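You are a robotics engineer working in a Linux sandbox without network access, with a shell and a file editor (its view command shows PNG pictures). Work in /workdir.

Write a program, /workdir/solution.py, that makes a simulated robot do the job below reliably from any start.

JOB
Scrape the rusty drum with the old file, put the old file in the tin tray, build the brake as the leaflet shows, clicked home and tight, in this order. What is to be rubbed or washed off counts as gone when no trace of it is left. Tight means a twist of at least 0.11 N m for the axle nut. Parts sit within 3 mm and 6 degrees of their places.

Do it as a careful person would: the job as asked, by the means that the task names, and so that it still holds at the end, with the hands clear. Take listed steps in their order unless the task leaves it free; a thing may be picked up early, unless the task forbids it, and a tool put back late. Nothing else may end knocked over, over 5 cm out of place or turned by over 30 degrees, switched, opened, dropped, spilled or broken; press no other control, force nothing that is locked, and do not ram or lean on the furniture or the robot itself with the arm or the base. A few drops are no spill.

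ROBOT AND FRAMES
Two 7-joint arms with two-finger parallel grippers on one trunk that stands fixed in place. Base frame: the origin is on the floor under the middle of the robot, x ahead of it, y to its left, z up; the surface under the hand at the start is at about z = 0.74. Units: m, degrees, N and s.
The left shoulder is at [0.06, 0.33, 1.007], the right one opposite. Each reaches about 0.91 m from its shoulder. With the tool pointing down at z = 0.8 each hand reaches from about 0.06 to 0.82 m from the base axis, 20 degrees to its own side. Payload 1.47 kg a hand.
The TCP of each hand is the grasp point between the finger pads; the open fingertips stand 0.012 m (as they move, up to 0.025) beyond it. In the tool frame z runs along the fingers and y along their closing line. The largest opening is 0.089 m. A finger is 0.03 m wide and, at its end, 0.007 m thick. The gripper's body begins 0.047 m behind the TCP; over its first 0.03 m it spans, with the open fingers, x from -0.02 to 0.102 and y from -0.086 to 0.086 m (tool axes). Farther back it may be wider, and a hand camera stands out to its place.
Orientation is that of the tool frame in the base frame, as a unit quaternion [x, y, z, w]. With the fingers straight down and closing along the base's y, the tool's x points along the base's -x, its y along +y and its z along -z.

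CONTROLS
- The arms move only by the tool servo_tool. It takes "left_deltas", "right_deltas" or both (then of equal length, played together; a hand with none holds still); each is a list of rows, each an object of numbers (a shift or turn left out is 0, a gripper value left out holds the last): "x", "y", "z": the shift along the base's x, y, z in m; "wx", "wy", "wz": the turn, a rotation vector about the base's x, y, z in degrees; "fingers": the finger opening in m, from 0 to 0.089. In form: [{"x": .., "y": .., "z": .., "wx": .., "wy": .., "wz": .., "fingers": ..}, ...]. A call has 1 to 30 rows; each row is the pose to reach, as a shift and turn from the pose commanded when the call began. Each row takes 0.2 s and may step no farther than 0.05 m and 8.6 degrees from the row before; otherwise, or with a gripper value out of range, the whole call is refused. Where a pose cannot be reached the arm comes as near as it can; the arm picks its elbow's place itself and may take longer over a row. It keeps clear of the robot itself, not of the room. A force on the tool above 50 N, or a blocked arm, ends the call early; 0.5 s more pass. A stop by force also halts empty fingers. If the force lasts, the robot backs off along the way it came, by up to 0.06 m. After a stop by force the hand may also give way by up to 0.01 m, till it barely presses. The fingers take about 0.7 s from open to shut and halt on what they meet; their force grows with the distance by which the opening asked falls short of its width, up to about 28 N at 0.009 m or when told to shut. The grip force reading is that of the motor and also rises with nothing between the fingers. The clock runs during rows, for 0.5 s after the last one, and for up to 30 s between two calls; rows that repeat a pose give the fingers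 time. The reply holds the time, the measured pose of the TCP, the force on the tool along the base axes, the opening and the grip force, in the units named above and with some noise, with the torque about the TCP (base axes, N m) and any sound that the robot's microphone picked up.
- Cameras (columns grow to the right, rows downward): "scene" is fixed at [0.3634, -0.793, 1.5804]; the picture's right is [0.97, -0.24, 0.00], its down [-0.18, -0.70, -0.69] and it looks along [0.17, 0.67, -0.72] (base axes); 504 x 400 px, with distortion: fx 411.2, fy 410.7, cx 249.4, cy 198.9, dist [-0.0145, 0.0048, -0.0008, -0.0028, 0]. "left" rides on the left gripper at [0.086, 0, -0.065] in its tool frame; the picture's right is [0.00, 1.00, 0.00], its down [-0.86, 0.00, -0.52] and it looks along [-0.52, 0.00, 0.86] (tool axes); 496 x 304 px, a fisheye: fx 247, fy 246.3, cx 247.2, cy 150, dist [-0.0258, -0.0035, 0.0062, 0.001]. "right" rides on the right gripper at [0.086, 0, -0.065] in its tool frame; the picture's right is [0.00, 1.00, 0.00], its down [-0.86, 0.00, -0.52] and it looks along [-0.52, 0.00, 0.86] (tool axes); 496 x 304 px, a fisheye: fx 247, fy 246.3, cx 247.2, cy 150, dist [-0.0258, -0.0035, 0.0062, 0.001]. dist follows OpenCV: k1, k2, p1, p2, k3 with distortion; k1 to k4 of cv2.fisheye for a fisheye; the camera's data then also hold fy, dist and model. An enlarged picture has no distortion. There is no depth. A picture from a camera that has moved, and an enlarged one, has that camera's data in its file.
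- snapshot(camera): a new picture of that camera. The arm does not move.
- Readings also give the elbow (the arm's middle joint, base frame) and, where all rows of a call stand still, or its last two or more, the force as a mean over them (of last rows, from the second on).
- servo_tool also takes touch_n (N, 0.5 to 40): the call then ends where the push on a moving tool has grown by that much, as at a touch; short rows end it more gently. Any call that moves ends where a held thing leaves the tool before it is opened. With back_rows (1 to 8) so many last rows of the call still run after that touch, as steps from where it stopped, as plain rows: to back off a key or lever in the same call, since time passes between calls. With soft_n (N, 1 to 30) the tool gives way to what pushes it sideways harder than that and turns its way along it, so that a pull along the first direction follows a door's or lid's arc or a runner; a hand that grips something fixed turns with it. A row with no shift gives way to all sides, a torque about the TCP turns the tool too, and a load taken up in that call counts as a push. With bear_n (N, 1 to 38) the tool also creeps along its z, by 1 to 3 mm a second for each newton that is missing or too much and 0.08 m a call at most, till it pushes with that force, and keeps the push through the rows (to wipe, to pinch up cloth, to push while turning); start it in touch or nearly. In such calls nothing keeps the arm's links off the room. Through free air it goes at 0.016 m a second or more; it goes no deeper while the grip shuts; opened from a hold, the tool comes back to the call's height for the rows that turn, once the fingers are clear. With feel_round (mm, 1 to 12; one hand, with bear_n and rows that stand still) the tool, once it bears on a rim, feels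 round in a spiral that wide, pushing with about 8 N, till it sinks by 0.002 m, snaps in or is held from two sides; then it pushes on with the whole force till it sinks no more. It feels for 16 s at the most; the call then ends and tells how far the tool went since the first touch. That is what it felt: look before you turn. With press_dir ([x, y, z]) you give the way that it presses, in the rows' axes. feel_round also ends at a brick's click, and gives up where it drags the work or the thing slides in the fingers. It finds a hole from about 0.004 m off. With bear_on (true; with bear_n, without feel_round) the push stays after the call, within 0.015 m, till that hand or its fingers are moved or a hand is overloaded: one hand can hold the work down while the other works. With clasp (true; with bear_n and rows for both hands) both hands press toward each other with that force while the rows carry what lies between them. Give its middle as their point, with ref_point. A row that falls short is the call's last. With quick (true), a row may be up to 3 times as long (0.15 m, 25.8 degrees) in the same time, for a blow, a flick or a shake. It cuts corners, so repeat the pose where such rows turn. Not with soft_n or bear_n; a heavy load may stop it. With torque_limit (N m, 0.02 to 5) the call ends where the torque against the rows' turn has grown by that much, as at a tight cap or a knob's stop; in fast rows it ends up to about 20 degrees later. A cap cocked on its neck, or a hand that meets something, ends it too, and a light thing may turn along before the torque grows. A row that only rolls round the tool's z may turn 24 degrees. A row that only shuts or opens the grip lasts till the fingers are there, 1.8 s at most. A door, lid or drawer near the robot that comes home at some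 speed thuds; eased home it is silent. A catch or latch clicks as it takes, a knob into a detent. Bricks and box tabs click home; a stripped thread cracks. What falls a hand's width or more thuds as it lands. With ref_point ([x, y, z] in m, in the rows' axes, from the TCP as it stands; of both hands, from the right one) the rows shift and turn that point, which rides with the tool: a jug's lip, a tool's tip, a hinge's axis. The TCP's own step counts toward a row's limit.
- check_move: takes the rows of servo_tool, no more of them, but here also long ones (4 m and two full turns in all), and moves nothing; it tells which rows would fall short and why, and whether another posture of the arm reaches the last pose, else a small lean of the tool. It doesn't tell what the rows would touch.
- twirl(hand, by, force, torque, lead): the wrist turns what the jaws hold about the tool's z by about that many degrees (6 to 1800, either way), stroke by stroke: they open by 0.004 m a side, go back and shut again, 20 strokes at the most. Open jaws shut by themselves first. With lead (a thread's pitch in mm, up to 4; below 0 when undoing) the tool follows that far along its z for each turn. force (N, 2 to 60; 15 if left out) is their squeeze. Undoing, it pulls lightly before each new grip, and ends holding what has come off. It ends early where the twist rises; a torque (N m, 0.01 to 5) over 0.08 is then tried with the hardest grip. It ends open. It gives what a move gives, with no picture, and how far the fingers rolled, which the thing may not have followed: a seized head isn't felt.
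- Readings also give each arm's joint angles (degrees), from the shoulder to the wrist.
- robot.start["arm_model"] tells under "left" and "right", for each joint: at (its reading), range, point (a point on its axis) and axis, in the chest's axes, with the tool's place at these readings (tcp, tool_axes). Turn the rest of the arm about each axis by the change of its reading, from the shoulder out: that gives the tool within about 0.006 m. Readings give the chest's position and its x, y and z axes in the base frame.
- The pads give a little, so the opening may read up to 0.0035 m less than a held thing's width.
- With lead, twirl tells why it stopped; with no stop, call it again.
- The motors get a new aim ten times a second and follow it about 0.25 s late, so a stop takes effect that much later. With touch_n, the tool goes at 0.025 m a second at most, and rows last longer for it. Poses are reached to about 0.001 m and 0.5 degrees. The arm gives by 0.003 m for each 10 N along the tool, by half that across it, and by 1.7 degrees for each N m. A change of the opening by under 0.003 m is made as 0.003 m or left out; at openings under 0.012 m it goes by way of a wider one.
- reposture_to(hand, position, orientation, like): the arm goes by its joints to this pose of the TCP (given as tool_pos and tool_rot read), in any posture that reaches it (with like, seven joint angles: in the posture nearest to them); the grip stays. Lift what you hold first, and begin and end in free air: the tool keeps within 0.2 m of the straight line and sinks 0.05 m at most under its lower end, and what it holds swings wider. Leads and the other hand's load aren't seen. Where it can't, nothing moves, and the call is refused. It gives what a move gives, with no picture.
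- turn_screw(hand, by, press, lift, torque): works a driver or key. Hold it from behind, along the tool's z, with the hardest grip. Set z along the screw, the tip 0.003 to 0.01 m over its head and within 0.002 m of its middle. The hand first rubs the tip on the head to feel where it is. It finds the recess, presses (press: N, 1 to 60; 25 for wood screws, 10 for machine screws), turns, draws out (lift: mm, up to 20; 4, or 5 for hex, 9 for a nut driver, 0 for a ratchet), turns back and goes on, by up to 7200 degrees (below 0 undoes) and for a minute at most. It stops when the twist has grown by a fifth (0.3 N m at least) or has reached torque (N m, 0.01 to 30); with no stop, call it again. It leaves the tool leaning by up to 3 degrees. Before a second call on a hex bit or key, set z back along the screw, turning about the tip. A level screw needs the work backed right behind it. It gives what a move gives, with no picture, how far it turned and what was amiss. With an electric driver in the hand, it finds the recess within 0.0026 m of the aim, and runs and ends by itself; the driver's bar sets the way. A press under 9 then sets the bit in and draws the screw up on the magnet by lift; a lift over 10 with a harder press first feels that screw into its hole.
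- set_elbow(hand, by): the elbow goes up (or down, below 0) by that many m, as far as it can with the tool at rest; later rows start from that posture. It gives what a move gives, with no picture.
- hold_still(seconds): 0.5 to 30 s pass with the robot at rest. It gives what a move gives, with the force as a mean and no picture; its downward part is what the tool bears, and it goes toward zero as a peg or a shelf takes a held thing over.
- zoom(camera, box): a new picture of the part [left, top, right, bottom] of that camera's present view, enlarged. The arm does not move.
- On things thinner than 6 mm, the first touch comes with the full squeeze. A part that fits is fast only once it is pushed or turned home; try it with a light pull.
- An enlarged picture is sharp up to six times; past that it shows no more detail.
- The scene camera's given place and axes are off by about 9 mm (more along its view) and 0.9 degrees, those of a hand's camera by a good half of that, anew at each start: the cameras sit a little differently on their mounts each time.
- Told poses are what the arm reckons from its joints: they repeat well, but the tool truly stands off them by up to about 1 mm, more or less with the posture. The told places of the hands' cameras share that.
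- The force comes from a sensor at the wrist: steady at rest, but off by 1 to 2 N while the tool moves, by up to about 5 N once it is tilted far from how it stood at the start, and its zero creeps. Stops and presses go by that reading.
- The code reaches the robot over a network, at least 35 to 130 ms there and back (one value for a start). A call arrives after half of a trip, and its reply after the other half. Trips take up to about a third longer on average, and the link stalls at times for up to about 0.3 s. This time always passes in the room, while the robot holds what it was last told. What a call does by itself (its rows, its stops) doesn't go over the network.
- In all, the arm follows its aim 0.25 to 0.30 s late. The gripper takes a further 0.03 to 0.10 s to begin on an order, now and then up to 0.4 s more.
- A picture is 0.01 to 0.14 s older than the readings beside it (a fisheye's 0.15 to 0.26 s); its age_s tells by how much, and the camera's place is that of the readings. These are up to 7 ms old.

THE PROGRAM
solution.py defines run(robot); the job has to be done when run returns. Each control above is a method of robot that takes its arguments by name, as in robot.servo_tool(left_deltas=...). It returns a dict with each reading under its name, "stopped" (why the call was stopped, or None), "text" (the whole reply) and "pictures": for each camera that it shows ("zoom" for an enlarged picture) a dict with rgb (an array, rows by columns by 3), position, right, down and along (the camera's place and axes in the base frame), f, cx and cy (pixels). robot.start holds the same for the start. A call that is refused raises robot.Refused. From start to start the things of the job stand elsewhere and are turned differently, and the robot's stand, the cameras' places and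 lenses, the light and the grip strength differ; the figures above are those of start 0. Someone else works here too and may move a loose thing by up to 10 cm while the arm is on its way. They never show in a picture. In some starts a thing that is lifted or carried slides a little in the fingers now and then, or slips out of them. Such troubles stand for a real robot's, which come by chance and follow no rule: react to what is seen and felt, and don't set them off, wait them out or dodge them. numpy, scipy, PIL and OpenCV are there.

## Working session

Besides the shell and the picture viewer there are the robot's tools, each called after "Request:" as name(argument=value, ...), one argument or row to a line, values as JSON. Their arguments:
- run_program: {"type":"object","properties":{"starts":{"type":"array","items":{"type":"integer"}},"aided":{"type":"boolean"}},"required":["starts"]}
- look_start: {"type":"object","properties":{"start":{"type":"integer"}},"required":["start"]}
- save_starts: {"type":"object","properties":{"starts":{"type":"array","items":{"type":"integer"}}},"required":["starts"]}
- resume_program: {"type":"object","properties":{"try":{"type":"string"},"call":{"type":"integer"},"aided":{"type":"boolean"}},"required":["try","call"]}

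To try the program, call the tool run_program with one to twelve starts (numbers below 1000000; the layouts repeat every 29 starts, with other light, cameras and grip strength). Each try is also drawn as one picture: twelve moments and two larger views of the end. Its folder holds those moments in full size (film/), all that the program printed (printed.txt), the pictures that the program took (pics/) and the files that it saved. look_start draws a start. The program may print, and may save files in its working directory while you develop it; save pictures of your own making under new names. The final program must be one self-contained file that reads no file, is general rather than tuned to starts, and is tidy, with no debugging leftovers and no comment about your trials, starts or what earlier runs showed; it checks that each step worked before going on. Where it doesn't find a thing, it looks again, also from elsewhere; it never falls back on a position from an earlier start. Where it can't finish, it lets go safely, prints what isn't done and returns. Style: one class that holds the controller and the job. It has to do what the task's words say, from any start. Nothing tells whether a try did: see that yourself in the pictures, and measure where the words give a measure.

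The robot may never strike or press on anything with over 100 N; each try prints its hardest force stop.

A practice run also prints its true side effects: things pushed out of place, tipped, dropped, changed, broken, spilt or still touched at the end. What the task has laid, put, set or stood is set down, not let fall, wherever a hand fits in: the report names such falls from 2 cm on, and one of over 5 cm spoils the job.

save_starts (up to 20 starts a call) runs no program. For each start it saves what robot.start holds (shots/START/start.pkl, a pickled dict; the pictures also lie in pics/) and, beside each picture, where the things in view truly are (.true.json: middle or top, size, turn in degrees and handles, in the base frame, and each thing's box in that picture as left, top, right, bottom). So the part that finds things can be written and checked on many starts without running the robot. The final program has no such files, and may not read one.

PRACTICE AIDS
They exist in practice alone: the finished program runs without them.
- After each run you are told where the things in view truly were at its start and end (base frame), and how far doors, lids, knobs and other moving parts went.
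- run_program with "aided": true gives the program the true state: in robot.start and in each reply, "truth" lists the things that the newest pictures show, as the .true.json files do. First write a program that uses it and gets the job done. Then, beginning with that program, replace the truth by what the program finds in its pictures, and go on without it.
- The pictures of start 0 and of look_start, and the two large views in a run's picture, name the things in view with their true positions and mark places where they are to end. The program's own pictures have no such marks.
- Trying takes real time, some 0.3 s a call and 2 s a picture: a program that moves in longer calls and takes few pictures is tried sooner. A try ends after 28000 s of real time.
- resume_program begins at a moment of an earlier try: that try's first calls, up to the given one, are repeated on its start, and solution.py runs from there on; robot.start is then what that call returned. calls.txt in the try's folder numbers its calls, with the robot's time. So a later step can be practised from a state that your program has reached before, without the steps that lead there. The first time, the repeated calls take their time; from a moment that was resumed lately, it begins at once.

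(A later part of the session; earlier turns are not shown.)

```bash
cd /workdir && cat src/30_vision.py
```

```text
# ---------------------------------------------------------------- pictures
# A view is a dict: "rgb", "pose" (of the camera: x right, y down, z along), "f" and "c" (pixels).

FREE, LEVEL, STANDING = (3, 3, 3, 10, 10, 10), (3, 3, 3, 1e-3, 1e-3, 10), (3, 3, 1e-3, 1e-3, 1e-3, 10)
CELL = 2
MOUNT_SPREAD = np.array([4, 4, 6, 0.6, 0.6, 0.6, 20, 20, 10, 0.2, 0.2, 10])


def project(view, points):
    q = (points - view["pose"][:3, 3]) @ view["pose"][:3, :3]
    return q[..., :2] / np.maximum(q[..., 2:], 1) * view["f"] + view["c"]


def sample(image, pixels):
    """Bilinear look-up at any array of pixel places; zero outside the image."""
    flat = np.asarray(pixels, np.float32).reshape(-1, 2)
    padded = np.zeros((-(-len(flat) // 2048) * 2048, 2), np.float32)
    padded[:len(flat)] = flat
    values = cv2.remap(image, padded.reshape(-1, 2048, 2), None, cv2.INTER_LINEAR)
    return values.reshape(len(padded), -1)[:len(flat)].reshape(*np.shape(pixels)[:-1], -1)


def traced(view, edges):
    """Pixel places and pixel normals of edge samples."""
    pixels = project(view, edges[..., :3])
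    tangent = unit(project(view, edges[..., :3] + 0.1 * edges[..., 3:]) - pixels)
    return pixels, tangent[..., ::-1] * [1, -1]


def carried(pose, edges):
    return np.hstack([apply(pose, edges[:, :3]), edges[:, 3:] @ pose[:3, :3].T])


def nearest_edges(view, edges, reach):
    """For each edge sample the best picture edge within reach pixels: place, normal, weight."""
    if "root" not in view:
        view["root"] = np.sqrt(view["rgb"].astype(np.float32) + 4)
    pixels, normal = traced(view, edges)
    across = np.arange(-np.ceil(reach) - 1.5, np.ceil(reach) + 1.6, 0.5)
    spots = pixels[:, None] + normal[:, None] * across[:, None]
    aside = normal[:, None, ::-1] * [1.5, -1.5]
    profile = sum(sample(view["root"], spots + k * aside) for k in (-1, 0, 1)) / 3
    slope, across = norm(profile[:, 4:] - profile[:, :-4]), across[3:-3]
    before, here, after = slope[:, :-2], slope[:, 1:-1], slope[:, 2:]
    peaks = (here >= before) * (here >= after) * here
    best = np.arange(len(edges)), np.argmax(np.sqrt(peaks) * np.exp(-0.6 * (across / reach) ** 2), 1)
    bend = np.minimum(before[best] - 2 * here[best] + after[best], -1e-6)
    offset = across[best[1]] + 0.25 * np.clip((before[best] - after[best]) / bend, -1, 1)
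    within = ((pixels > reach + 4) & (pixels < np.array(view["rgb"].shape[1::-1]) - reach - 4)).all(1)
    return pixels + normal * offset[:, None], normal, within * np.clip(peaks[best] / 0.8, 0, 1)


def settle(model, guess, spread, reaches):
    """Least-squares fit of numbers to picture edges.

    model(numbers) gives (view, edges) pairs; spread tells how far from zero each number may be.
    """
    numbers, spread = np.array(guess, float), np.array(spread, float)
    for reach in reaches:
        pairs = model(numbers)
        scale = [view["f"] / norm(edges[:, :3].mean(0) - view["pose"][:3, 3]) for view, edges in pairs]
        spans = [max(1.5, reach * s) for s in scale]
        found = [nearest_edges(view, edges, span) for (view, edges), span in zip(pairs, spans)]

        def misses(pairs):
            return np.concatenate([((project(view, edges[:, :3]) - pixels) * normal).sum(1)
                                   for (view, edges), (pixels, normal, _) in zip(pairs, found)])

        miss = misses(pairs)
        slopes = np.stack([(misses(model(numbers + 1e-3 * e)) - miss) / 1e-3 for e in np.eye(len(numbers))], 1)
        trust = np.concatenate([weight for _, _, weight in found])
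        width = 0.35 * np.repeat(spans, [len(edges) for _, edges in pairs])
        step = np.zeros(len(numbers))
        for _ in range(5):
            weighted = slopes.T * (trust / (1 + ((miss + slopes @ step) / width) ** 2) ** 2 / width ** 2 / 8)
            step = -np.linalg.solve(weighted @ slopes + np.diag(spread ** -2),
                                    weighted @ miss + numbers / spread ** 2)
        numbers += step
    return numbers


def in_sight(view, points):
    """Which points lie in the picture, clear of the fingers and of what screens them."""
    eye, pixels = view["pose"][:3, 3], project(view, points)
    seen = ((pixels > 3) & (pixels < np.array(view["rgb"].shape[1::-1]) - 4)).all(1)
    own = apply(inv(view["tool"]), eye)
    along = (view["fingers"] - own) / (apply(inv(view["tool"]), points[seen]) - own + 1e-9)[:, None, None]
    seen[seen] = ~(along.min(2).max(-1) < np.minimum(along.max(2).min(-1), 1)).any(1)
    for shape, pose in view.get("screens", []):
        if seen.any():
            seen[seen] = ~hidden(shape, apply(inv(pose), points[seen]), apply(inv(pose), eye))
    return seen


def showing(shape, pose, view):
    """The shape's edge samples (in its own axes) that the view can show."""
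    edges = outline(shape, apply(inv(pose), view["pose"][:3, 3]))
    return edges[in_sight(view, apply(pose, edges[:, :3]))]


def support(view, edges):
    """For each edge sample, from 0 to 1, how well the view bears it out."""
    near = max(0.8, 0.3 * view["f"] / norm(edges[:, :3].mean(0) - view["pose"][:3, 3]))
    pixels, _, weight = nearest_edges(view, edges, 2 * near)
    return weight * np.exp(-0.5 * (norm(pixels - project(view, edges[:, :3])) / near) ** 2)


def fit(shape, pose, views, spread=FREE, play=0.6, reaches=((1.6, 1.0), (0.6, 0.35, 0.2))):
    """The pose near the given one at which the shape's edges lie on those of the views, and their support.

    Each view may be off sideways by about play.
    """
    def model(numbers):
        own = nudged(pose, numbers)
        return [(view, carried(shift(view["pose"][:3, :2] @ off) @ own, edges))
                for view, off, edges in zip(views, numbers[6:].reshape(-1, 2), shown) if len(edges) > 5]

    numbers, aside = np.zeros(6), grid(*[np.linspace(-4, 4, 13) * play] * 2)
    for view in views:
        axes = view["pose"][:3, :2]
        numbers = np.r_[numbers, (search(shape, [pose], aside @ axes.T, [view], 0.8, 1)[0] - pose)[:3, 3] @ axes]
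    for group in reaches:
        shown = [showing(shape, nudged(pose, numbers), view) for view in views]
        if not model(numbers):
            return pose, np.zeros(1)
        numbers = settle(model, numbers, np.r_[spread, [play] * 2 * len(views)], group)
    return nudged(pose, numbers), np.concatenate([support(*pair) for pair in model(numbers)])


def edge_field(view, depth, slack):
    """How well an edge of each of eight directions is borne out within slack mm: a small view with that as picture."""
    scale = min(1, 2.2 * depth / (slack * view["f"]))
    key = "field", round(np.log(scale) * 4)
    if key not in view:
        root = cv2.resize(np.sqrt(view["rgb"].astype(np.float32) + 4), None, None, scale, scale, cv2.INTER_AREA)
        root = cv2.GaussianBlur(root, (0, 0), 0.7)
        dx, dy = cv2.Sobel(root, -1, 1, 0) / 8, cv2.Sobel(root, -1, 0, 1) / 8
        slopes = np.stack([norm(dx * c + dy * s) for c, s, _ in compass(np.arange(8) * 22.5)], -1)
        clear = np.maximum(slopes - np.roll(slopes, 4, -1), 0).astype(np.float32)
        clear = cv2.dilate(clear / (clear + 0.22), np.ones((3, 3)))
        field = cv2.GaussianBlur(clear, (0, 0), 0.8) - 0.5 * cv2.GaussianBlur(clear, (0, 0), 7) - 0.22
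        view[key] = dict(view, rgb=np.pad(field, ((1, 1), (1, 1), (0, 0)), constant_values=-0.1),
                         f=view["f"] * scale, c=(view["c"] + 0.5) * scale + 0.5)
    return view[key]


def search(shape, poses, shifts, views, slack, count, shown=None):
    """The poses, each with its best shift, whose edges agree best with the views."""
    found = []
    for pose in poses:
        total = np.zeros(len(shifts))
        for view in views:
            edges = carried(pose, outline(shape, apply(inv(pose), view["pose"][:3, 3])) if shown is None else shown)
            small = edge_field(view, norm((pose - view["pose"])[:3, 3]), slack)
            way = np.round(heading(traced(small, edges)[1]) / 22.5).astype(int) % 8
            rows, cols, _ = small["rgb"].shape
            for first in range(0, len(shifts), 128):
                some = slice(first, first + 128)
                col, row = np.moveaxis(project(small, edges[:, :3] + shifts[some, None]) + 0.5, -1, 0).astype(int)
                total[some] += small["rgb"][np.clip(row, 0, rows - 1), np.clip(col, 0, cols - 1), way].sum(1)
        found.append((total.max(), shift(shifts[total.argmax()]) @ pose))
    return [pose for _, pose in sorted(found, key=lambda option: -option[0])[:count]]


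def pinhole(lens, tool):
    """A hand's fisheye picture as a view."""
    inner = np.array([[lens["f"], 0, lens["cx"]], [0, lens["fy"], lens["cy"]], [0, 0, 1]])
    outer = np.array([[260.0, 0, 400], [0, 260, 220], [0, 0, 1]])
    maps = cv2.fisheye.initUndistortRectifyMap(inner, np.array(lens["dist"], float), np.eye(3), outer, (800, 440), cv2.CV_32FC1)
    return dict(rgb=cv2.remap(lens["rgb"], *maps, cv2.INTER_LINEAR), pose=tool @ MOUNT, f=outer[0, 0], c=outer[:2, 2],
                tool=tool, fingers=hand_boxes(WIDE)[:8])


def hand_eye(shape, pose, views, mount):
    """The camera's true mount, the shape's pose and its support, from one hand's views of it from several sides."""
    marks = shape["edges"][::4, :3]

    def posed(numbers):
        return [dict(view, pose=view["tool"] @ nudged(mount, numbers)) for view in views], nudged(pose, numbers[6:])

    def misses(numbers):
        looks, own = posed(numbers)
        off = [apply(inv(view["pose"]) @ own, marks) - points for view, points in zip(looks, seen)]
        return np.r_[np.ravel(off), numbers / MOUNT_SPREAD]

    def model(numbers):
        looks, own = posed(numbers)
        return [(view, carried(own, edges)) for view, edges in zip(looks, shown)]

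    numbers = np.zeros(12)
    for span in (30, 12, 6):
        (looks, own), seen = posed(numbers), []
        for view in looks:
            steps = np.linspace(-span, span, 25)
            near = search(shape, [own], grid(steps, steps, 0.6 * steps[::4]), [view], 1 + span / 8, 1)[0]
            near = search(shape, [near @ turn(a * Z) for a in steps], grid(*[(-1, 0, 1)] * 3), [view], 1.5, 1)[0]
            seen.append(apply(inv(view["pose"]) @ fit(shape, near, [view], (5, 5, 5, 1, 1, 2), 0.01)[0], marks))
        numbers = least_squares(misses, numbers, loss="soft_l1", f_scale=0.3).x
    looks, own = posed(numbers)
    shown = [showing(shape, own, view) for view in looks]
    numbers = settle(model, numbers, MOUNT_SPREAD, (1.0, 0.7, 0.5, 0.35))
    return nudged(mount, numbers), nudged(pose, numbers[6:]), np.mean([support(*pair).mean() for pair in model(numbers)])


def attitudes(kind):
    """A coarse set of the ways in which a thing can lie, and how far apart they are in slope, roll and yaw."""
    if kind in ("cylinder", "spring", "shoe", "file"):
        yaws, steps, slopes, rolls = dict(
            cylinder=(180, (25, 36, 18), (0, 25, -25), range(0, 360, 36)),
            spring=(180, (8, 60, 6), (0, 8, -8), (0, 90, 180, 270)),
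            shoe=(360, (8, 14, 8), (0, 8, -8), (0, 14, -14, 90, -90)),
            file=(360, (45, 4, 4), (0, 45, 90, 135), (0, 4, -4)))[kind]
        angles = grid(np.arange(0, yaws, steps[2]), slopes, rolls)
    else:
        steps, tilts = (20, 20, 50), range(0, 181 if kind in ("cap", "nut") else 91, 18)
        angles = [(yaw, 0, tilt) for tilt in tilts
                  for yaw in np.linspace(0, 360, 1 + int(19 * np.sin(np.radians(tilt))), endpoint=False)]
    return [turn(yaw * Z) @ turn(slope * X) @ turn(roll * Y) @ turn(spin * Z) for yaw, slope, roll in angles
            for spin in ((0, 30) if kind == "nut" else (0,))], np.array(steps)


def sharpen(shape, poses, steps, views, slack):
    """The best of some coarse poses, made exact, and its support; steps tells how far off their turn may be."""
    middle, free = shape["middle"], np.any(steps[:2])
    for share in (0.4, 0.15):
        slack = max(0.8, 0.6 * slack)
        spins, near = np.unique(grid(*[(-share, 0, share)] * 3) * steps, axis=0), np.arange(-2, 3) * slack
        poses = [search(shape, [pose @ turn(spin, middle) for spin in spins], grid(near, near, near if free else [0]),
                        views, slack, 1)[0] for pose in poses]
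    pose, shares = max((fit(shape, pose, views, FREE if free else STANDING) for pose in poses),
                       key=lambda found: (found[1] - 0.4).sum())
    if free and abs(pose[2, 2]) > 0.8:
        level = frame(pose[2, 2] * Z, pose[:3, 0], apply(pose, middle)) @ shift(-middle)
        level, borne = fit(shape, level, views, LEVEL)
        if borne.mean() > shares.mean() - 0.07:
            return level, borne.mean()
    return pose, shares.mean()


def recognise(kind, shape, centre, views, span=8, like=None):
    """The pose and support of a thing whose middle is within span of the centre, and whose turn is like this."""
    poses, steps = attitudes(kind)
    if like is not None and kind in ("shoe", "file"):
        along = int(kind == "shoe")
        poses = [pose for pose in poses if angle(pose[:3, along], like[:3, along]) < (17 if along else 9)]
    slack = np.clip(shape["radius"] / 11, 1.3, 4)
    reach = spaced(-span, span, 1.3 * slack)
    poses = [found for side in (-1, 0, 1) for found in search(
        shape, [placed(pose, centre) @ shift(-shape["middle"]) for pose in poses if round(0.7 * pose[2, 2]) == side],
        grid(reach, reach, reach[1:-1]), views, slack, 3 - abs(side))]
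    return sharpen(shape, poses, steps, views, slack)


def locate(shape, pose, views, spans, swing):
    """The pose and support of a big thing that stands level, within these spans (x, y) and swing of this pose."""
    slack = np.clip(max(spans) / 15, 2, 6)
    yaws, places = np.unique(spaced(-swing, swing, 0.6 * slack)), grid(*(spaced(-s, s, slack) for s in spans), [0])
    return sharpen(shape, search(shape, [pose @ turn(yaw * Z) for yaw in yaws], places, views, slack, 3),
                   np.array([0, 0, 0.7 * slack * bool(swing)]), views, slack)


def tints(view):
    """Redness, yellowness and brightness of each pixel (as logarithms) against its wide surroundings."""
    if "tints" not in view:
        red, green, blue = np.moveaxis(np.log(cv2.GaussianBlur(view["rgb"].astype(np.float32), (0, 0), 0.8) + 6), -1, 0)
        tint = np.dstack([red - green, (red + green) / 2 - blue, green])
        usual = median_filter(cv2.resize(tint, (62, 62), interpolation=cv2.INTER_AREA), (17, 17, 1), mode="reflect")
        view["tints"] = tint - cv2.resize(usual, tint.shape[1::-1])
    return view["tints"]


def ramp(values, low, high):
    return np.clip((values - low) / (high - low), 0, 1)


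def stamp(pixels, size, radius):
    """A mask of this size with a dot at each of the pixel places."""
    mask = np.zeros(np.add(size, 2), np.uint8)
    col, row = np.clip(np.round(pixels) + 1, 0, np.add(size[::-1], 1)).astype(int).T
    mask[row, col] = 1
    return cv2.dilate(mask[1:-1, 1:-1], cv2.getStructuringElement(cv2.MORPH_ELLIPSE, (2 * radius + 1,) * 2))


def colour_map(spots, views, screens):
    """How much each spot looks, from all sides, like something odd, green, red, dark or grey."""
    total, count = 0, 0
    for view in views:
        pixels, (red, yellow, bright) = project(view, spots), np.moveaxis(tints(view), -1, 0)
        looks = np.dstack([ramp(norm(np.dstack([red / 0.06, yellow / 0.12, np.minimum(bright, 0) / 0.45])), 0.7, 1.7),
                           ramp(-red, 0.2, 0.4), ramp(red, 0.1, 0.3), ramp(-bright, 0.35, 0.8), ramp(-yellow, 0.1, 0.25)])
        covered = sample(stamp(project(view, screens), red.shape, 5), pixels)
        seen = in_sight(view, spots)[:, None] & (covered == 0)
        total, count = total + seen * np.hstack([sample(looks[..., :4], pixels), sample(looks[..., 4], pixels)]), count + seen
    return dict(zip(("odd", "green", "red", "dark", "grey"), (total / (count + 0.3)).T))


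def best_footprint(kind, shape, field):
    """Where on a map with cells of CELL mm the thing's footprint fits best: score, cell and turn."""
    poses = [pose for pose in attitudes(kind)[0] if abs(pose[2, 1]) < 0.01 and pose[2, 2] > -0.4
             and ((pose[2, 2] > 0.9999) != (kind == "cylinder") or kind == "shoe" and pose[2, 0] < -0.9999)]
    half, best = int(shape["radius"] / CELL) + 8, (-np.inf, None, None)
    for pose in poses:
        cells = apply(pose, shape["skin"] - shape["middle"])[:, 1::-1] / CELL + half
        inner = cv2.erode(stamp(cells, (2 * half + 1,) * 2, 1), np.ones((2, 2)))
        outer = stamp(cells, inner.shape, 5) - stamp(cells, inner.shape, 2)
        score = cv2.filter2D(field, -1, inner / inner.sum() - 0.7 * outer / outer.sum(), borderType=cv2.BORDER_CONSTANT)
        if score.max() > best[0]:
            best = score.max(), score.argmax(), pose
    return best


def rust_left(shape, pose, views):
    """The headings, from the drum's middle, at which its floor is redder than bare iron from all sides."""
    axis = np.arange(-88, 89.0)
    offsets = grid(axis, axis, [0])
    spots, excess = apply(pose, 41.5 * Z) + offsets, np.full(len(offsets), np.inf)
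    for view in views:
        colour = np.log(sample(cv2.GaussianBlur(view["rgb"].astype(np.float32), (0, 0), 2), project(view, spots)) + 2)
        redness = colour[:, 0] - colour[:, 1]
        seen = (np.abs(norm(offsets) - 58) < 28) & in_sight(dict(view, screens=[(shape, pose)]), spots + Z)
        if seen.any():
            excess[seen] = np.minimum(excess[seen], redness[seen] - np.percentile(redness[seen], 30))
    red = (np.isfinite(excess) & (excess > 0.043)).astype(np.uint8).reshape(len(axis), -1)
    return heading(offsets[cv2.erode(red, np.ones((5, 5))).ravel() > 0])
```

```bash
cd /workdir && cat tools/harness.py; cat tools/build.sh; cat tools/dev.py; cat tools/state.py; ls tools *.py | head -80
```

```text
# ================= DEV HARNESS (not part of the final program) =================
import pickle, traceback, time
np.set_printoptions(precision=1, suppress=True, linewidth=190)
ARM0 = {'left': {'at': [86.88, -32.02, -47.3, 107.95, -23.08, 94.51, -137.68], 'range': [[-175.0, 175.0], [-116.0, 118.0], [-175.0, 175.0], [-3.0, 181.0], [-175.0, 175.0], [-95.0, 178.0], [-175.0, 175.0]], 'point': [[0.06, 0.33, 0.0], [0.06, 0.33, 0.0], [0.0516, 0.4851, 0.2484], [0.0917, 0.4571, 0.2673], [0.3602, 0.2534, 0.3661], [0.3602, 0.2534, 0.3661], [0.4166, 0.2022, 0.2692]], 'axis': [[0.0, 0.0, -1.0], [0.9985, 0.0543, 0.0], [0.0288, -0.5294, -0.8479], [0.6432, 0.6591, -0.3897], [-0.7368, 0.6713, -0.0808], [0.6734, 0.7392, 0.0011], [-0.0024, 0.0007, 1.0]], 'tcp': [0.417, 0.2021, 0.1194], 'tool_axes': [[-1.0, 0.0003, -0.0024], [0.0003, 1.0, -0.0007], [0.0024, -0.0007, -1.0]]}, 'right': {'at': [56.77, -24.31, -19.02, 109.67, -7.73, 93.42, -141.1], 'range': [[-175.0, 175.0], [-116.0, 118.0], [-175.0, 175.0], [-3.0, 181.0], [-175.0, 175.0], [-95.0, 178.0], [-175.0, 175.0]], 'point':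 [[0.06, -0.33, 0.0], [0.06, -0.33, 0.0], [-0.0061, -0.4309, 0.267], [0.033, -0.4024, 0.2874], [0.3021, -0.1989, 0.3846], [0.3021, -0.1989, 0.3846], [0.3613, -0.1512, 0.2876]], 'axis': [[0.0, 0.0, 1.0], [-0.8364, 0.548, 0.0], [-0.2257, -0.3444, 0.9113], [-0.6281, 0.7665, 0.1342], [0.7772, 0.6264, 0.0598], [-0.6275, 0.7786, -0.0001], [0.0001, 0.0, -1.0]], 'tcp': [0.3614, -0.1512, 0.1378], 'tool_axes': [[-1.0, 0.0005, -0.0001], [0.0005, 1.0, 0.0], [0.0001, 0.0, -1.0]]}}
LOG = []; TRUTH = {}; LINES = []; _print = print
def print(*a, **k):
    s = ' '.join(map(str, a)); LINES.append(s)
    if 'SIMMED' in globals(): s.startswith(' .') or _print(s)
    else: open('detail.txt', 'a').write(s + '\n')


class Proxy:
    def __init__(s, robot):
        s.r = robot; s.Refused = robot.Refused; s.start = dict(robot.start); s.n = 0; s.truth = robot.start.get('truth')
        s.start.setdefault('arm_model', ARM0)
        if 'left' not in s.start.get('pictures', {}):
            lens = dict(f=247.0, fy=246.3, cx=247.2, cy=150.0, rgb=np.zeros((304, 496, 3), np.uint8), dist=[-0.0258, -0.0035, 0.0062, 0.001], model='fisheye')
            s.start['pictures'] = dict(left=lens, right=lens)
        if 'left_tool_pos' not in s.start:
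            s.start.update({k: v for k, v in robot.hold_still(seconds=0.5).items() if k != 'pictures'})

    def __getattr__(s, name):
        def call(**kw):
            s.n += 1
            try: r = getattr(s.r, name)(**kw)
            except s.Refused as e:
                print('   #%d REFUSED %s: %s' % (s.n, name, e), flush=True); raise
            s.truth = r.get('truth') or s.truth
            for t in r.get('truth') or []: TRUTH[t['name'], tuple(t.get('centre', t.get('top')))] = t
            if name not in ('zoom', 'snapshot', 'check_move'):
                t = [l[:150].split('; the commanded')[0] for l in r['text'].split('\n') if l and not l.startswith(('left_', 'right_', 'chest', 'time', 'left joints', 'right joints', 'truth'))]
                t = [l for l in t if 'changed by as much as was asked' not in l and not l.startswith('stops so far') and 'mean' not in l[:40]]
                if t: print('   #%d %s:' % (s.n, name[:5]), ' | '.join(t) if name != 'twirl' else ' | '.join(l for l in r['text'].split('\n') if l and not l.startswith(('left_', 'right_', 'chest', 'time'))), flush=True)
                hs = [h for h in ('left', 'right') if h + '_deltas' in kw or kw.get('hand') == h]
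                if hs: print(' .#%d t%.0f %s' % (s.n, r['time'], name[:5]), *[x for h in hs for x in (h[0], 1000 * np.array(r[h + '_tool_pos']), 'F', np.array(r[h + '_contact_force']), 'M', (100 * np.array(r[h + '_wrist_torque'])).round().astype(int), 'w%.1f g%.0f' % (1000 * r[h + '_grip_width'], r[h + '_gripper_force']), 'n%d' % len(kw.get(h + '_deltas', [])))], {k: v for k, v in kw.items() if k.endswith('_n') or k == 'feel_round'} or '')
            return r
        return call


def keep(j, view, tag, **more):
    LOG.append(dict(view={k: view[k] for k in ('pose', 'f', 'c', 'hand', 'tool', 'fingers')}, jpg=cv2.imencode('.jpg', view['rgb'], [cv2.IMWRITE_JPEG_QUALITY, 96])[1], tag=tag, n=j.robot.n, tools={h: j.tool(h) for h in j.arm}, widths={h: j.width(h) for h in j.arm}, **more)); return view


def say(j, h, tag, goal=None):
    t = j.tool(h)
    print('#%d t%.0f %s %s' % (j.robot.n, j.state['time'], tag, h), *([t[:3, 3]] if goal is None else ('off', (t - goal)[:3, 3], twist(goal, t))), 'F', j.force(h), 'w %.1f' % j.width(h), flush=True)


def tap(name, after):
    old = getattr(BrakeJob, name)
    def new(j, *a, **k):
        first = len(LOG); r = old(j, *a, **k); after(j, r, first, *a, **k); return r
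    setattr(BrakeJob, name, new)


def mark(first, kind, pose, tag):
    for e in LOG[first:]: e['over'] = [(kind, pose)]; e['tag'] = tag + ' ' + kind


def _glance(j, r, first, hand, th, *a, **k):
    mark(first, th['kind'], r[0], 'held' if th is j.load[hand] else 'glance'); R = j.tool(hand)[:3, :3] if th is j.load[hand] else np.eye(3)
    print('   [%d] %s' % (first, LOG[-1]['tag']), (apply(r[0], j.shapes[th['kind']]['middle']) - j.ball(th)[0]) @ R, twist(th['pose'], r[0]) @ R, 'q', r[1] and round(r[1], 2), flush=True)


def _examine(j, r, first, th, *a, **k):
    mark(first, th['kind'], th['pose'], 'exam')
    if not r or VERBOSE: print('   [%d] examine' % first, th['kind'], r, j.ball(th)[0], 'tilt %.0f' % angle(th['pose'][:3, 2], Z), flush=True)


VERBOSE = False; DEEP = False; CHECK = {}; WATCH = []
tap('picture', lambda j, r, first, *a, **k: keep(j, r, 'view')); tap('glance', _glance); tap('examine', _examine)
tap('survey', lambda j, r, first: print('#%d t%.0f surveyed' % (j.robot.n, j.state['time']), flush=True))
tap('pick', lambda j, r, first, h, th, i, tool: say(j, h, 'picked %s lean %.0f' % (th['kind'], angle(tool[:3, 2], -Z))))
tap('slide', lambda j, r, first, th: print('   slid', th['kind'], j.ball(th)[0]))
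tap('set_down', lambda j, r, first, h, *a, **k: say(j, h, 'set down'))
tap('examine_big', lambda j, r, first, kind, *a: (mark(first, kind, r['pose'], 'big'), print('   [%d]' % first, kind, apply(inv(j.plate), r['pose'][:3, 3]), 'yaw %.1f' % heading(r['pose'][:3, 0]))))
tap('grab', lambda j, r, first, h, *a: say(j, h, 'grabbed', j.aim[h]))
tap('scrape_sector', lambda j, r, first, d, az, n: print('#%d t%.0f scraped' % (j.robot.n, j.state['time']), az, apply(j.load['right']['held'], FILE_END), j.width('right')))
tap('hand_over', lambda j, r, first, h, *a: say(j, OTHER[h], 'taken over'))
tap('press', lambda j, r, first, h, f, *a, **k: WATCH and say(j, h, '  press %g %s' % (f, k or ''), WATCH[0] @ inv(j.load[h]['held']) if j.load[h] else placed(j.tool(h), WATCH[0][:3, 3])))
tap('follow', lambda j, r, first, paths, *a, **k: DEEP and WATCH and [say(j, h, '     follow', WATCH[0] @ inv(j.load[h]['held'])) for h in paths if j.load[h]])
tap('unload', lambda j, r, first, h, f: WATCH and j.load[h] and say(j, h, '  unloaded', WATCH[0] @ inv(j.load[h]['held']) if j.load[h] else None))
tap('move', lambda j, r, first, h, *a, **k: WATCH and 'touch_n' in k and j.load[h] and say(j, h, '  touch', WATCH[0] @ inv(j.load[h]['held'])))
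tap('carry', lambda j, r, first, d, goal, *a, **k: print('   carried', (d['pose'] - j.plate)[:3, 3], 'lag', *[(j.tool(h) - j.aim[h])[:3, 3] for h in j.arm], 'F', *[j.force(h) for h in j.arm], 'w %.1f %.1f' % tuple(j.width(h) for h in j.arm)))
tap('swing', lambda j, r, first, h, pose, q: np.abs(j.joints(h) - q).max() > 8 and print('   posture off', j.joints(h) - q))
_attempt = BrakeJob.attempt
def attempt_(j, step, *a):
    checkpoint(j, '%d%s' % (len(CHECK), a[0] if a and isinstance(a[0], str) else step.__name__)); return _attempt(j, step, *a)
BrakeJob.attempt = attempt_
_seat = BrakeJob.seat
def seat_(j, h, goal, *a):
    WATCH[:] = [goal]
    try: return _seat(j, h, goal, *a)
    finally: WATCH.clear()
BrakeJob.seat = seat_
_poke = BrakeJob.poke
def poke_(j, th, point):
    WATCH[:] = [shift(point + fingertip(0) * Z)]
    try: r = _poke(j, th, point); print('   poked', th['kind'], r); return r
    finally: WATCH.clear()
BrakeJob.poke = poke_
FIELDS = ('things', 'plate', 'board', 'table', 'mount', 'bias', 'load', 'rusty')


def checkpoint(j, name):
    CHECK[name] = (j.robot.n, pickle.dumps({k: getattr(j, k) for k in FIELDS})); print('== CHECKPOINT', name, 'call', j.robot.n, 't%.0f' % j.state['time'], flush=True)


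def run(robot):
    j = BrakeJob(Proxy(robot))
    if 'RESUME' in globals():
        j.robot.n = RESUME[1]; vars(j).update(pickle.loads(bytes.fromhex(RESUME[2]))); j.aim = {h: j.tool(h) for h in j.arm}
    try: main(j)
    except Exception: print(''.join(l for l in traceback.format_exc().splitlines(True) if '~~' not in l and '^^' not in l)[-900:])
    finally:
        if 'SIMMED' not in globals():
            _print('\n'.join(l[:110] for l in LINES if l.startswith(('Looking', 'MODE', 'There', 'Not', 'Done', 'Stopped')))[-500:]); _print([l for l in LINES if 'CHECKP' in l][-1:], LINES[-1].strip()[-90:])
        pickle.dump(dict(log=LOG, things=j.things, mount=j.mount, plate=j.plate, check=CHECK, truth=list(TRUTH.values())), open('log.pkl', 'wb'))


def which(j):
    s = j.robot.start
    return {-1509829: 0, -1239422: 1, -1938821: 2, -1707225: 3, -1598267: 4, -2243191: 5, -1050430: 6, -1207398: 7, -1290254: 8, -788536: 9, -2004119: 10, -1128596: 11, -921331: 12, -1971270: 13, -1965335: 14, -2227204: 15, -2036321: 16, -1167628: 17, -2037276: 18, -2822108: 19}.get(round(s["left_tool_pos"][0]*1e4+s["right_tool_pos"][1]*1e7))
#!/bin/bash
# build.sh [dev script]: concatenates src into solution.py (with the dev harness if a script is given)
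cd /workdir
if [ -n "$1" ]; then cat src/[0-8]*.py tools/harness.py $1 > solution.py; else cat src/[0-9]*.py > solution.py; fi
python3 -m py_compile solution.py && wc -l solution.py
import sys, glob, pickle, time, json
import numpy as np, cv2
from scipy.spatial.transform import Rotation
np.set_printoptions(precision=2,suppress=True,linewidth=170)
exec(compile(''.join(open(f).read() for f in sorted(glob.glob('/workdir/src/[0-8]*.py'))),'SRC','exec'))
sys.path.insert(0,'/workdir/tools')
from mont import mont
import geo
def asview(p):
    T=np.eye(4); T[:3,:3]=geo.axes(p); T[:3,3]=np.array(p['position'])*1e3
    return dict(rgb=p['rgb'],pose=T,f=p['f'],c=np.array([p['cx'],p['cy']]),tool=shift(0,0,9000),fingers=hand_boxes(89)[:8])
def overlay(view,items,scale=1.5,gamma=0.75):
    a=cv2.resize(np.ascontiguousarray(view['rgb'][...,::-1]),None,fx=scale,fy=scale,interpolation=cv2.INTER_CUBIC); a=(255*(a/255.)**gamma).astype(np.uint8)
    for k,(shape,pose) in enumerate(items):
        e=showing(shape,pose,view)
        for u,v in (project(view,apply(pose,e[:,:3]))+0.5)*scale-0.5:
            cv2.circle(a,(int(u*16),int(v*16)),18,[(0,255,0),(255,0,255),(255,255,0)][k%3],-1,cv2.LINE_AA,4)
    return a
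def load(run):
    d=pickle.load(open(glob.glob(f'/workdir/runs/{run}'+('' if '_' in str(run) else '_*')+'/log.pkl')[0],'rb'))
    for e in d['log']:
        if 'jpg' in e: e['view']['rgb']=cv2.imdecode(e['jpg'],1)
        if 'tool' not in e['view']: e['view'].update(tool=e['tools']['left'],fingers=hand_boxes(round(e['widths']['left']))[:8],hand='left')
    return d
def ray(v,px): return v['pose'][:3,3], unit(v['pose'][:3,:3]@np.r_[(np.array(px,float)-v['c'])/v['f'],1])
def tri(*obs):
    A=np.zeros((3,3)); b=np.zeros(3); rs=[ray(v,p) for v,p in obs]
    for o,d in rs: M=np.eye(3)-np.outer(d,d); A+=M; b+=M@o
    p=np.linalg.solve(A,b); return p,[round(float(norm(np.cross(p-o,d))),2) for o,d in rs]
def onz(v,px,z):
    o,d=ray(v,px); return o+d*(z-o[2])/d[2]
def ortho(v,pose,half,res=0.1,z=0):
    "view resampled on the pose's z plane; picture right = pose y reversed, up = pose x"
    a=np.arange(-half,half,res); g=grid(-a,-a,[z]).reshape(len(a),len(a),3)
    return sample(v['rgb'],project(v,apply(pose,g))).astype(np.uint8)
def save(ims,cols,name='a',gamma=0.75):
    h=max(a.shape[0] for a in ims); w=max(a.shape[1] for a in ims); out=np.zeros((h*-(-len(ims)//cols),w*cols,3),np.uint8)
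    for k,a in enumerate(ims): out[k//cols*h:k//cols*h+a.shape[0],k%cols*w:k%cols*w+a.shape[1]]=a
    cv2.imwrite(f'/workdir/view/{name}.png',(255*(out/255.)**gamma).astype(np.uint8)); print(out.shape)
DATA={6:'027_start6',9:'027_start9',**{s:'028_start%d'%s for s in (0,1,2,3,4,5,7,8,10)}}
KIND={'axle nut':'nut','bearing spacer':'spacer','grease cap':'cap','hold-down spring':'coil','new brake shoe':'shoe','return spring':'spring','spring retainer':'retainer','wheel bearing':'bearing','wheel cylinder':'cylinder','old file':'file','rusty drum':'drum','tin tray':'tray'}
def data(s):
    "logged views of a data run with calibrated cameras"
    d=load(DATA[s]); cal=pickle.load(open('/workdir/cal.pkl','rb'))[s]
    for e in d['log']:
        v=e['view']; h=v['hand']; v['tool']=shift(cal['left'][1][:3,3]-cal[h][1][:3,3])@v['tool']; v['pose']=v['tool']@cal[h][0]
    d['plate']=cal['left'][1]; d['table']=d['plate'][2,3]-60; d['of']=lambda tag,h=None:[e['view'] for e in d['log'] if e['tag']==tag and h in(None,e['view']['hand'])]
    return d
"exec: job(run_start, checkpoint) gives a BrakeJob in the kinematic stand-in, in the state of that checkpoint"
import sys,re
src=open('/workdir/tools/sim.py').read()
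exec(src[:src.index('import os; os.chdir')].replace('N=int(sys.argv[1]) if len(sys.argv)>1 else 0','N=0'))
def job(run,cp=None):
    d=pickle.load(open(f'/workdir/runs/{run}/log.pkl','rb')); n=int(run.split('start')[1])
    j=BrakeJob(Proxy(Sim(n%29 if n%29<20 else 0)))
    vars(j).update(pickle.loads(d['check'][cp or list(d['check'])[-1]][1]))
    if cp is None: j.things=d['things']
    return j
a1.py
a2.py
a3.py
a4.py
a5.py
a6.py
a7.py
b1.py
c1.py
c2.py
d1.py
e1.py
e10.py
e11.py
e12.py
e13.py
e14.py
e15.py
e2.py
e3.py
e4.py
e5.py
e6.py
e7.py
e8.py
e9.py
f1.py
f2.py
g1.py
m1.py
m10.py
m11.py
m12.py
m13.py
m14.py
m15.py
m16.py
m17.py
m18.py
m19.py
m2.py
m20.py
m21.py
m22.py
m23.py
m24.py
m25.py
m26.py
m27.py
m28.py
m29.py
m3.py
m30.py
m31.py
m32.py
m33.py
m34.py
m35.py
m36.py
m37.py
m38.py
m39.py
m4.py
m40.py
m5.py
m6.py
m7.py
m8.py
m9.py
solution.py
w0.py

tools:
build.sh
dev.py
ed.py
explib.py
geo.py
harness.py
mk.sh
```

```bash
cd /workdir && ls runs | tail -12; f=runs/043_start5/detail.txt; grep -n 'CHECKP' $f | tail -2; awk '/CHECKPOINT .*cap/{p=1} p' $f | grep -v 'posture off' | cut -c1-170 | tail -42
```

```text
042_start12
042_start14
042_start15
042_start7
043_start11
043_start12
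043_start3
043_start4
043_start5
043_start6
043_start8
043_start9
1099:== CHECKPOINT 17nut call 1221 t2123
1164:== CHECKPOINT 18cap call 1288 t2371
== CHECKPOINT 18cap call 1288 t2371
 .#1289 t2376 servo r [ 612.4 -110.6  946.8] F [1.5 0.6 0. ] M [-6 25  0] w60.5 g0 n1 
 .#1290 t2377 servo r [ 612.8 -110.7  955.2] F [1.5 0.7 0. ] M [-7 24  0] w60.5 g0 n2 
 .#1291 t2379 repos r [610.5  53.1 955. ] F [1.6 0.4 0.2] M [-4 25  0] w60.5 g0 n0 
 .#1292 t2381 servo r [611.5  53.  805.5] F [1.4 1.1 0.1] M [-14  22   1] w60.5 g0 n6 
   [178] glance cap [ 0.3 -0.5  0.1] [-0.  0.  0.] q 0.8
 .#1295 t2383 servo r [610.5  52.6 806.2] F [1.4 0.8 0.1] M [-10  24  -1] w60.5 g0 n2 
 .#1296 t2384 servo r [610.7  51.7 805.8] F [1.4 0.6 0.5] M [-7 22  0] w60.5 g0 n2 
 .#1297 t2385 servo r [611.4  52.7 806.1] F [1.4 0.5 0.3] M [-6 23  0] w60.5 g0 n2 
 .#1298 t2387 servo r [610.7  51.8 766.5] F [ 1.3  0.7 -0.2] M [-10  23   0] w60.5 g0 n2 {'touch_n': 4}
 .#1299 t2389 servo r [610.8  52.  767.5] F [1.4 0.9 0.1] M [-12  26   0] w52.0 g28 n1 
 .#1300 t2391 servo r [611.   51.7 796.8] F [ 1.2  0.7 -0.5] M [-8 21  0] w52.0 g28 n2 {'touch_n': 10}
#1300 t2391 picked cap lean 0 right [611.1  52.  796.5] F [ 1.2  0.7 -0.5] w 52.0
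 .#1301 t2393 servo r [610.3  52.1 955.6] F [ 1.5  0.5 -0.7] M [-6 24  1] w52.0 g28 n5 
 .#1302 t2395 repos r [ 617.5 -109.5  955.2] F [ 1.5  0.8 -0.5] M [-10  23   0] w52.0 g28 n0 
 .#1303 t2396 servo r [ 618.1 -109.   933.3] F [ 1.5  0.8 -0.3] M [-9 24  0] w52.0 g28 n2 
   [179] held cap [-0.3 -0.  -0.5] [0.1 0.  0. ] q 0.77
 .#1306 t2398 servo r [ 617.3 -109.4  925.7] F [ 1.3  0.5 -0.4] M [-5 21  1] w52.0 g28 n2 
 .#1307 t2399 servo r [ 617.9 -107.9  925.5] F [ 1.5  0.7 -0.2] M [-8 24  0] w52.0 g28 n2 
 .#1308 t2400 servo r [ 618.3 -108.8  925.6] F [ 1.5  0.3 -0.4] M [-3 24  0] w52.0 g28 n2 
 .#1310 t2404 servo r [ 617.6 -109.4  893.2] F [1.5 0.7 0.8] M [-8 22  0] w52.0 g28 n2 {'touch_n': 3}
#1310 t2404   touch right off [-0.3 -0.4  1.8] [-0.1  0.2  0.1] F [1.5 0.7 0.8] w 52.0
 .#1311 t2406 servo r [ 617.5 -109.2  893.1] F [1.2 0.4 5.6] M [-8 26  0] w52.0 g28 n8 {'bear_n': 6}
#1311 t2406   press 6 {'upright': np.False_} right off [-0.4 -0.2  1.7] [ 0.1 -0.   0.1] F [1.2 0.4 5.6] w 52.0
 .#1312 t2408 servo r [ 617.5 -109.3  892.8] F [ 1.  0. 14.] M [-9 30  1] w52.0 g28 n8 {'bear_n': 14}
#1312 t2408   press 14  right off [-0.4 -0.3  1.4] [ 0.2 -0.3 -0. ] F [ 1.  0. 14.] w 52.0
 .#1313 t2410 servo r [ 617.4 -109.3  893. ] F [1.7 0.5 8.1] M [-9 28  1] w52.0 g28 n3 
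 .#1314 t2411 servo r [ 617.4 -109.2  893.1] F [1.6 0.6 4.4] M [-9 25  1] w52.0 g28 n3 
 .#1315 t2412 servo r [ 617.1 -109.3  893.1] F [2.  0.8 3.1] M [-10  24   1] w52.0 g28 n3 
#1315 t2412   unloaded right off [-0.8 -0.3  1.7] [0.  0.1 0.1] F [2.  0.8 3.1] w 52.0
   #1316 servo: heard: snap
 .#1316 t2413 servo r [ 616.7 -109.4  891.1] F [ 1.4  0.6 -0.1] M [-7 23  0] w56.0 g0 n1 
 .#1317 t2414 servo r [ 616.4 -109.3  934.9] F [ 1.5  0.6 -0.2] M [-6 24  1] w56.0 g0 n3 
Done.
 .#1318 t2416 servo r [ 616.7 -109.3  955.1] F [1.4 0.8 0.2] M [-9 22  0] w56.0 g0 n2 
 .#1319 t2418 repos r [ 339.7 -480.2 1067.3] F [1.1 0.7 0. ] M [-9 18 -1] w56.0 g0 n0 
```

```bash
cd /workdir && for s in 3 4 8; do f=runs/043_start$s/detail.txt; echo == $s; awk '/CHECKPOINT .*cap/{p=1} p' $f | grep -v '^ \.\|posture off' | cut -c1-150 | grep -v 'glance\|held\|picked' | tail -14; done; cat tools/ed.py; cat e15.py
```

```text
== 3
== CHECKPOINT 18cap call 1609 t2842
#1631 t2875   touch left off [ 0.6 -0.2  3.9] [ 0.3 -0.  -0. ] F [ 0.6 -1.4 -1.7] w 51.2
#1635 t2882   unloaded left off [ 1.1 -0.7  3.2] [-0.1 -0.1  0.1] F [-0.9  0.4  1.2] w 51.2
#1636 t2884   press 6 {'upright': np.False_} left off [ 0.8 -0.6  3.1] [-0.3 -0.4  0.1] F [-0.4  0.2  5.4] w 51.2
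   #1637 servo: the left tool went since the first touch: [-0.0008, 0.0008, 0.0001] | stopped in row 2 (left hand): it sank and bears again, or is hel
#1637 t2889   press 10 {'feel_round': 2} left off [0.1 0.1 3. ] [-0.8 -0.8 -0.6] F [ 1.  -0.7 -0.4] w 51.2
#1638 t2891   press 14  left off [-0.1  0.2  2.5] [-1.3 -1.8 -0.6] F [-0.3 -0.5 14.1] w 51.2
#1641 t2894   unloaded left off [-0.   0.2  2.7] [-1.  -1.3 -0.6] F [ 1.6 -1.   2. ] w 51.2
#1656 t2915   press 8  right off [-0.4 -0.5  0.5] [0. 0. 0.] F [-0.7 -0.1  8.5] w 0.0
   #1657 servo: heard: snap
#1657 t2917   press 20  right off [-0.6 -0.8 -1. ] [0. 0. 0.] F [-1.4 -1.  21.1] w 0.0
   poked cap True
Done.
== 4
== CHECKPOINT 18cap call 1203 t2305
#1225 t2338   touch left off [ 0.2 -0.1  1.5] [0.1 0.  0.1] F [ 0.3 -0.5  1.2] w 51.2
#1226 t2340   press 6 {'upright': np.False_} left off [0.  0.2 1.4] [-0.1 -0.   0.1] F [ 0.1 -0.8  5. ] w 51.2
#1227 t2343   press 14  left off [ 0.3 -0.1  1.2] [-0.3 -0.3  0.1] F [-1.5  0.9 13.9] w 51.2
#1230 t2347   unloaded left off [ 0.  -0.1  1.5] [0.1 0.  0.1] F [ 0.  -0.3  4. ] w 51.2
#1243 t2363   press 8  left off [0.  0.4 0.7] [0. 0. 0.] F [-0.5  0.6  8.4] w 0.0
   #1244 servo: heard: snap
#1244 t2365   press 20  left off [-0.4  0.6 -0.5] [0. 0. 0.] F [-1.1  1.3 21.3] w 0.0
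   poked cap True
Done.
== 8
== CHECKPOINT 18cap call 1177 t2186
#1199 t2220   touch left off [ 0.1 -0.1  1.3] [-0.   0.2  0.1] F [0.7 1.2 0.9] w 51.5
#1200 t2222   press 6 {'upright': np.False_} left off [-0.4 -0.   1.3] [-0.1 -0.2  0.1] F [1.3 0.9 5.3] w 51.5
#1201 t2224   press 14  left off [-0.1 -0.1  1.1] [-0.4 -0.4  0.1] F [-1.3  2.4 14. ] w 51.5
#1204 t2228   unloaded left off [ 0.  -0.1  1.2] [-0.1 -0.2  0.1] F [0.6 0.8 4.4] w 51.5
#1219 t2248   press 8  right off [-0.2  0.6  0.1] [0. 0. 0.] F [ 0.1 -0.2  8.6] w 0.0
   #1220 servo: heard: snap
#1220 t2250   press 20  right off [-0.6  0.4 -1.3] [0. 0. 0.] F [ 0.1 -0.4 19.9] w 0.0
   poked cap True
Done.
def edit(p,*pairs):
    p='/workdir/'+p; s=open(p).read()
    for a,b in pairs:
        if isinstance(a,tuple):
            i=s.index(a[0]); k=s.index(a[1],i) if a[1] else len(s); s=s[:i]+b+s[k:]
        else:
            assert a in s,(p,a); s=s.replace(a,b)
    open(p,'w').write(s)
def main(j):
    j.find_plate(); j.survey(); rng = np.random.default_rng(which(j) or 0); res = []
    hand, goal = j.fetch('bearing', j.plate @ shift(0, 0, 18)); thing = j.load[hand]
    j.travel(hand, lifted(goal @ inv(thing['held']), 94))
    for n in range(8):
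        j.check_load(hand); tool = goal @ inv(thing['held']); WATCH[:] = [goal]
        off = shift(1.1 * compass(rng.uniform(0, 360))); mode = 'DE'[(n + (which(j) or 0)) % 2]
        j.align(hand, lifted(off @ tool, 86)); j.rest(); free = j.force(hand)
        short = lambda: (j.tool(hand) - tool)[2, 3]
        print('mode', mode, off[:2, 3]); j.move(hand, lifted(off @ tool, -3), touch_n=3); steps = [round(short())]
        for _ in range(6):
            if short() < 1.5: break
            base = placed(tool, j.tool(hand)[:3, 3]); mid = apply(base, thing['held'][:3, 3])
            spins = [4 * (-1) ** k * Z + (mode == 'E') * 0.8 * compass(60 * k) for k in range(12)] + [0 * Z]
            j.follow({hand: [turn(s, mid) @ base for s in spins]}, bear_n=7, press_dir=[0, 0, -1])
            say(j, hand, '  felt', tool); steps.append('f%.0f' % short())
            j.unload(hand, free)
        j.unload(hand, free); res.append((mode, steps, np.round((j.tool(hand) - tool)[:2, 3], 1).tolist(), round(float(norm(twist(tool, j.tool(hand)))), 1))); print('RES', res[-1])
        for _ in range(4):
            if not j.move(hand, placed(tool, np.r_[j.tool(hand)[:2, 3], tool[2, 3] + 94]), 5, touch_n=10): break
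            print('RES up', round(short())); j.unload(hand, free)
        WATCH.clear()
    j.put_aside(hand)
```

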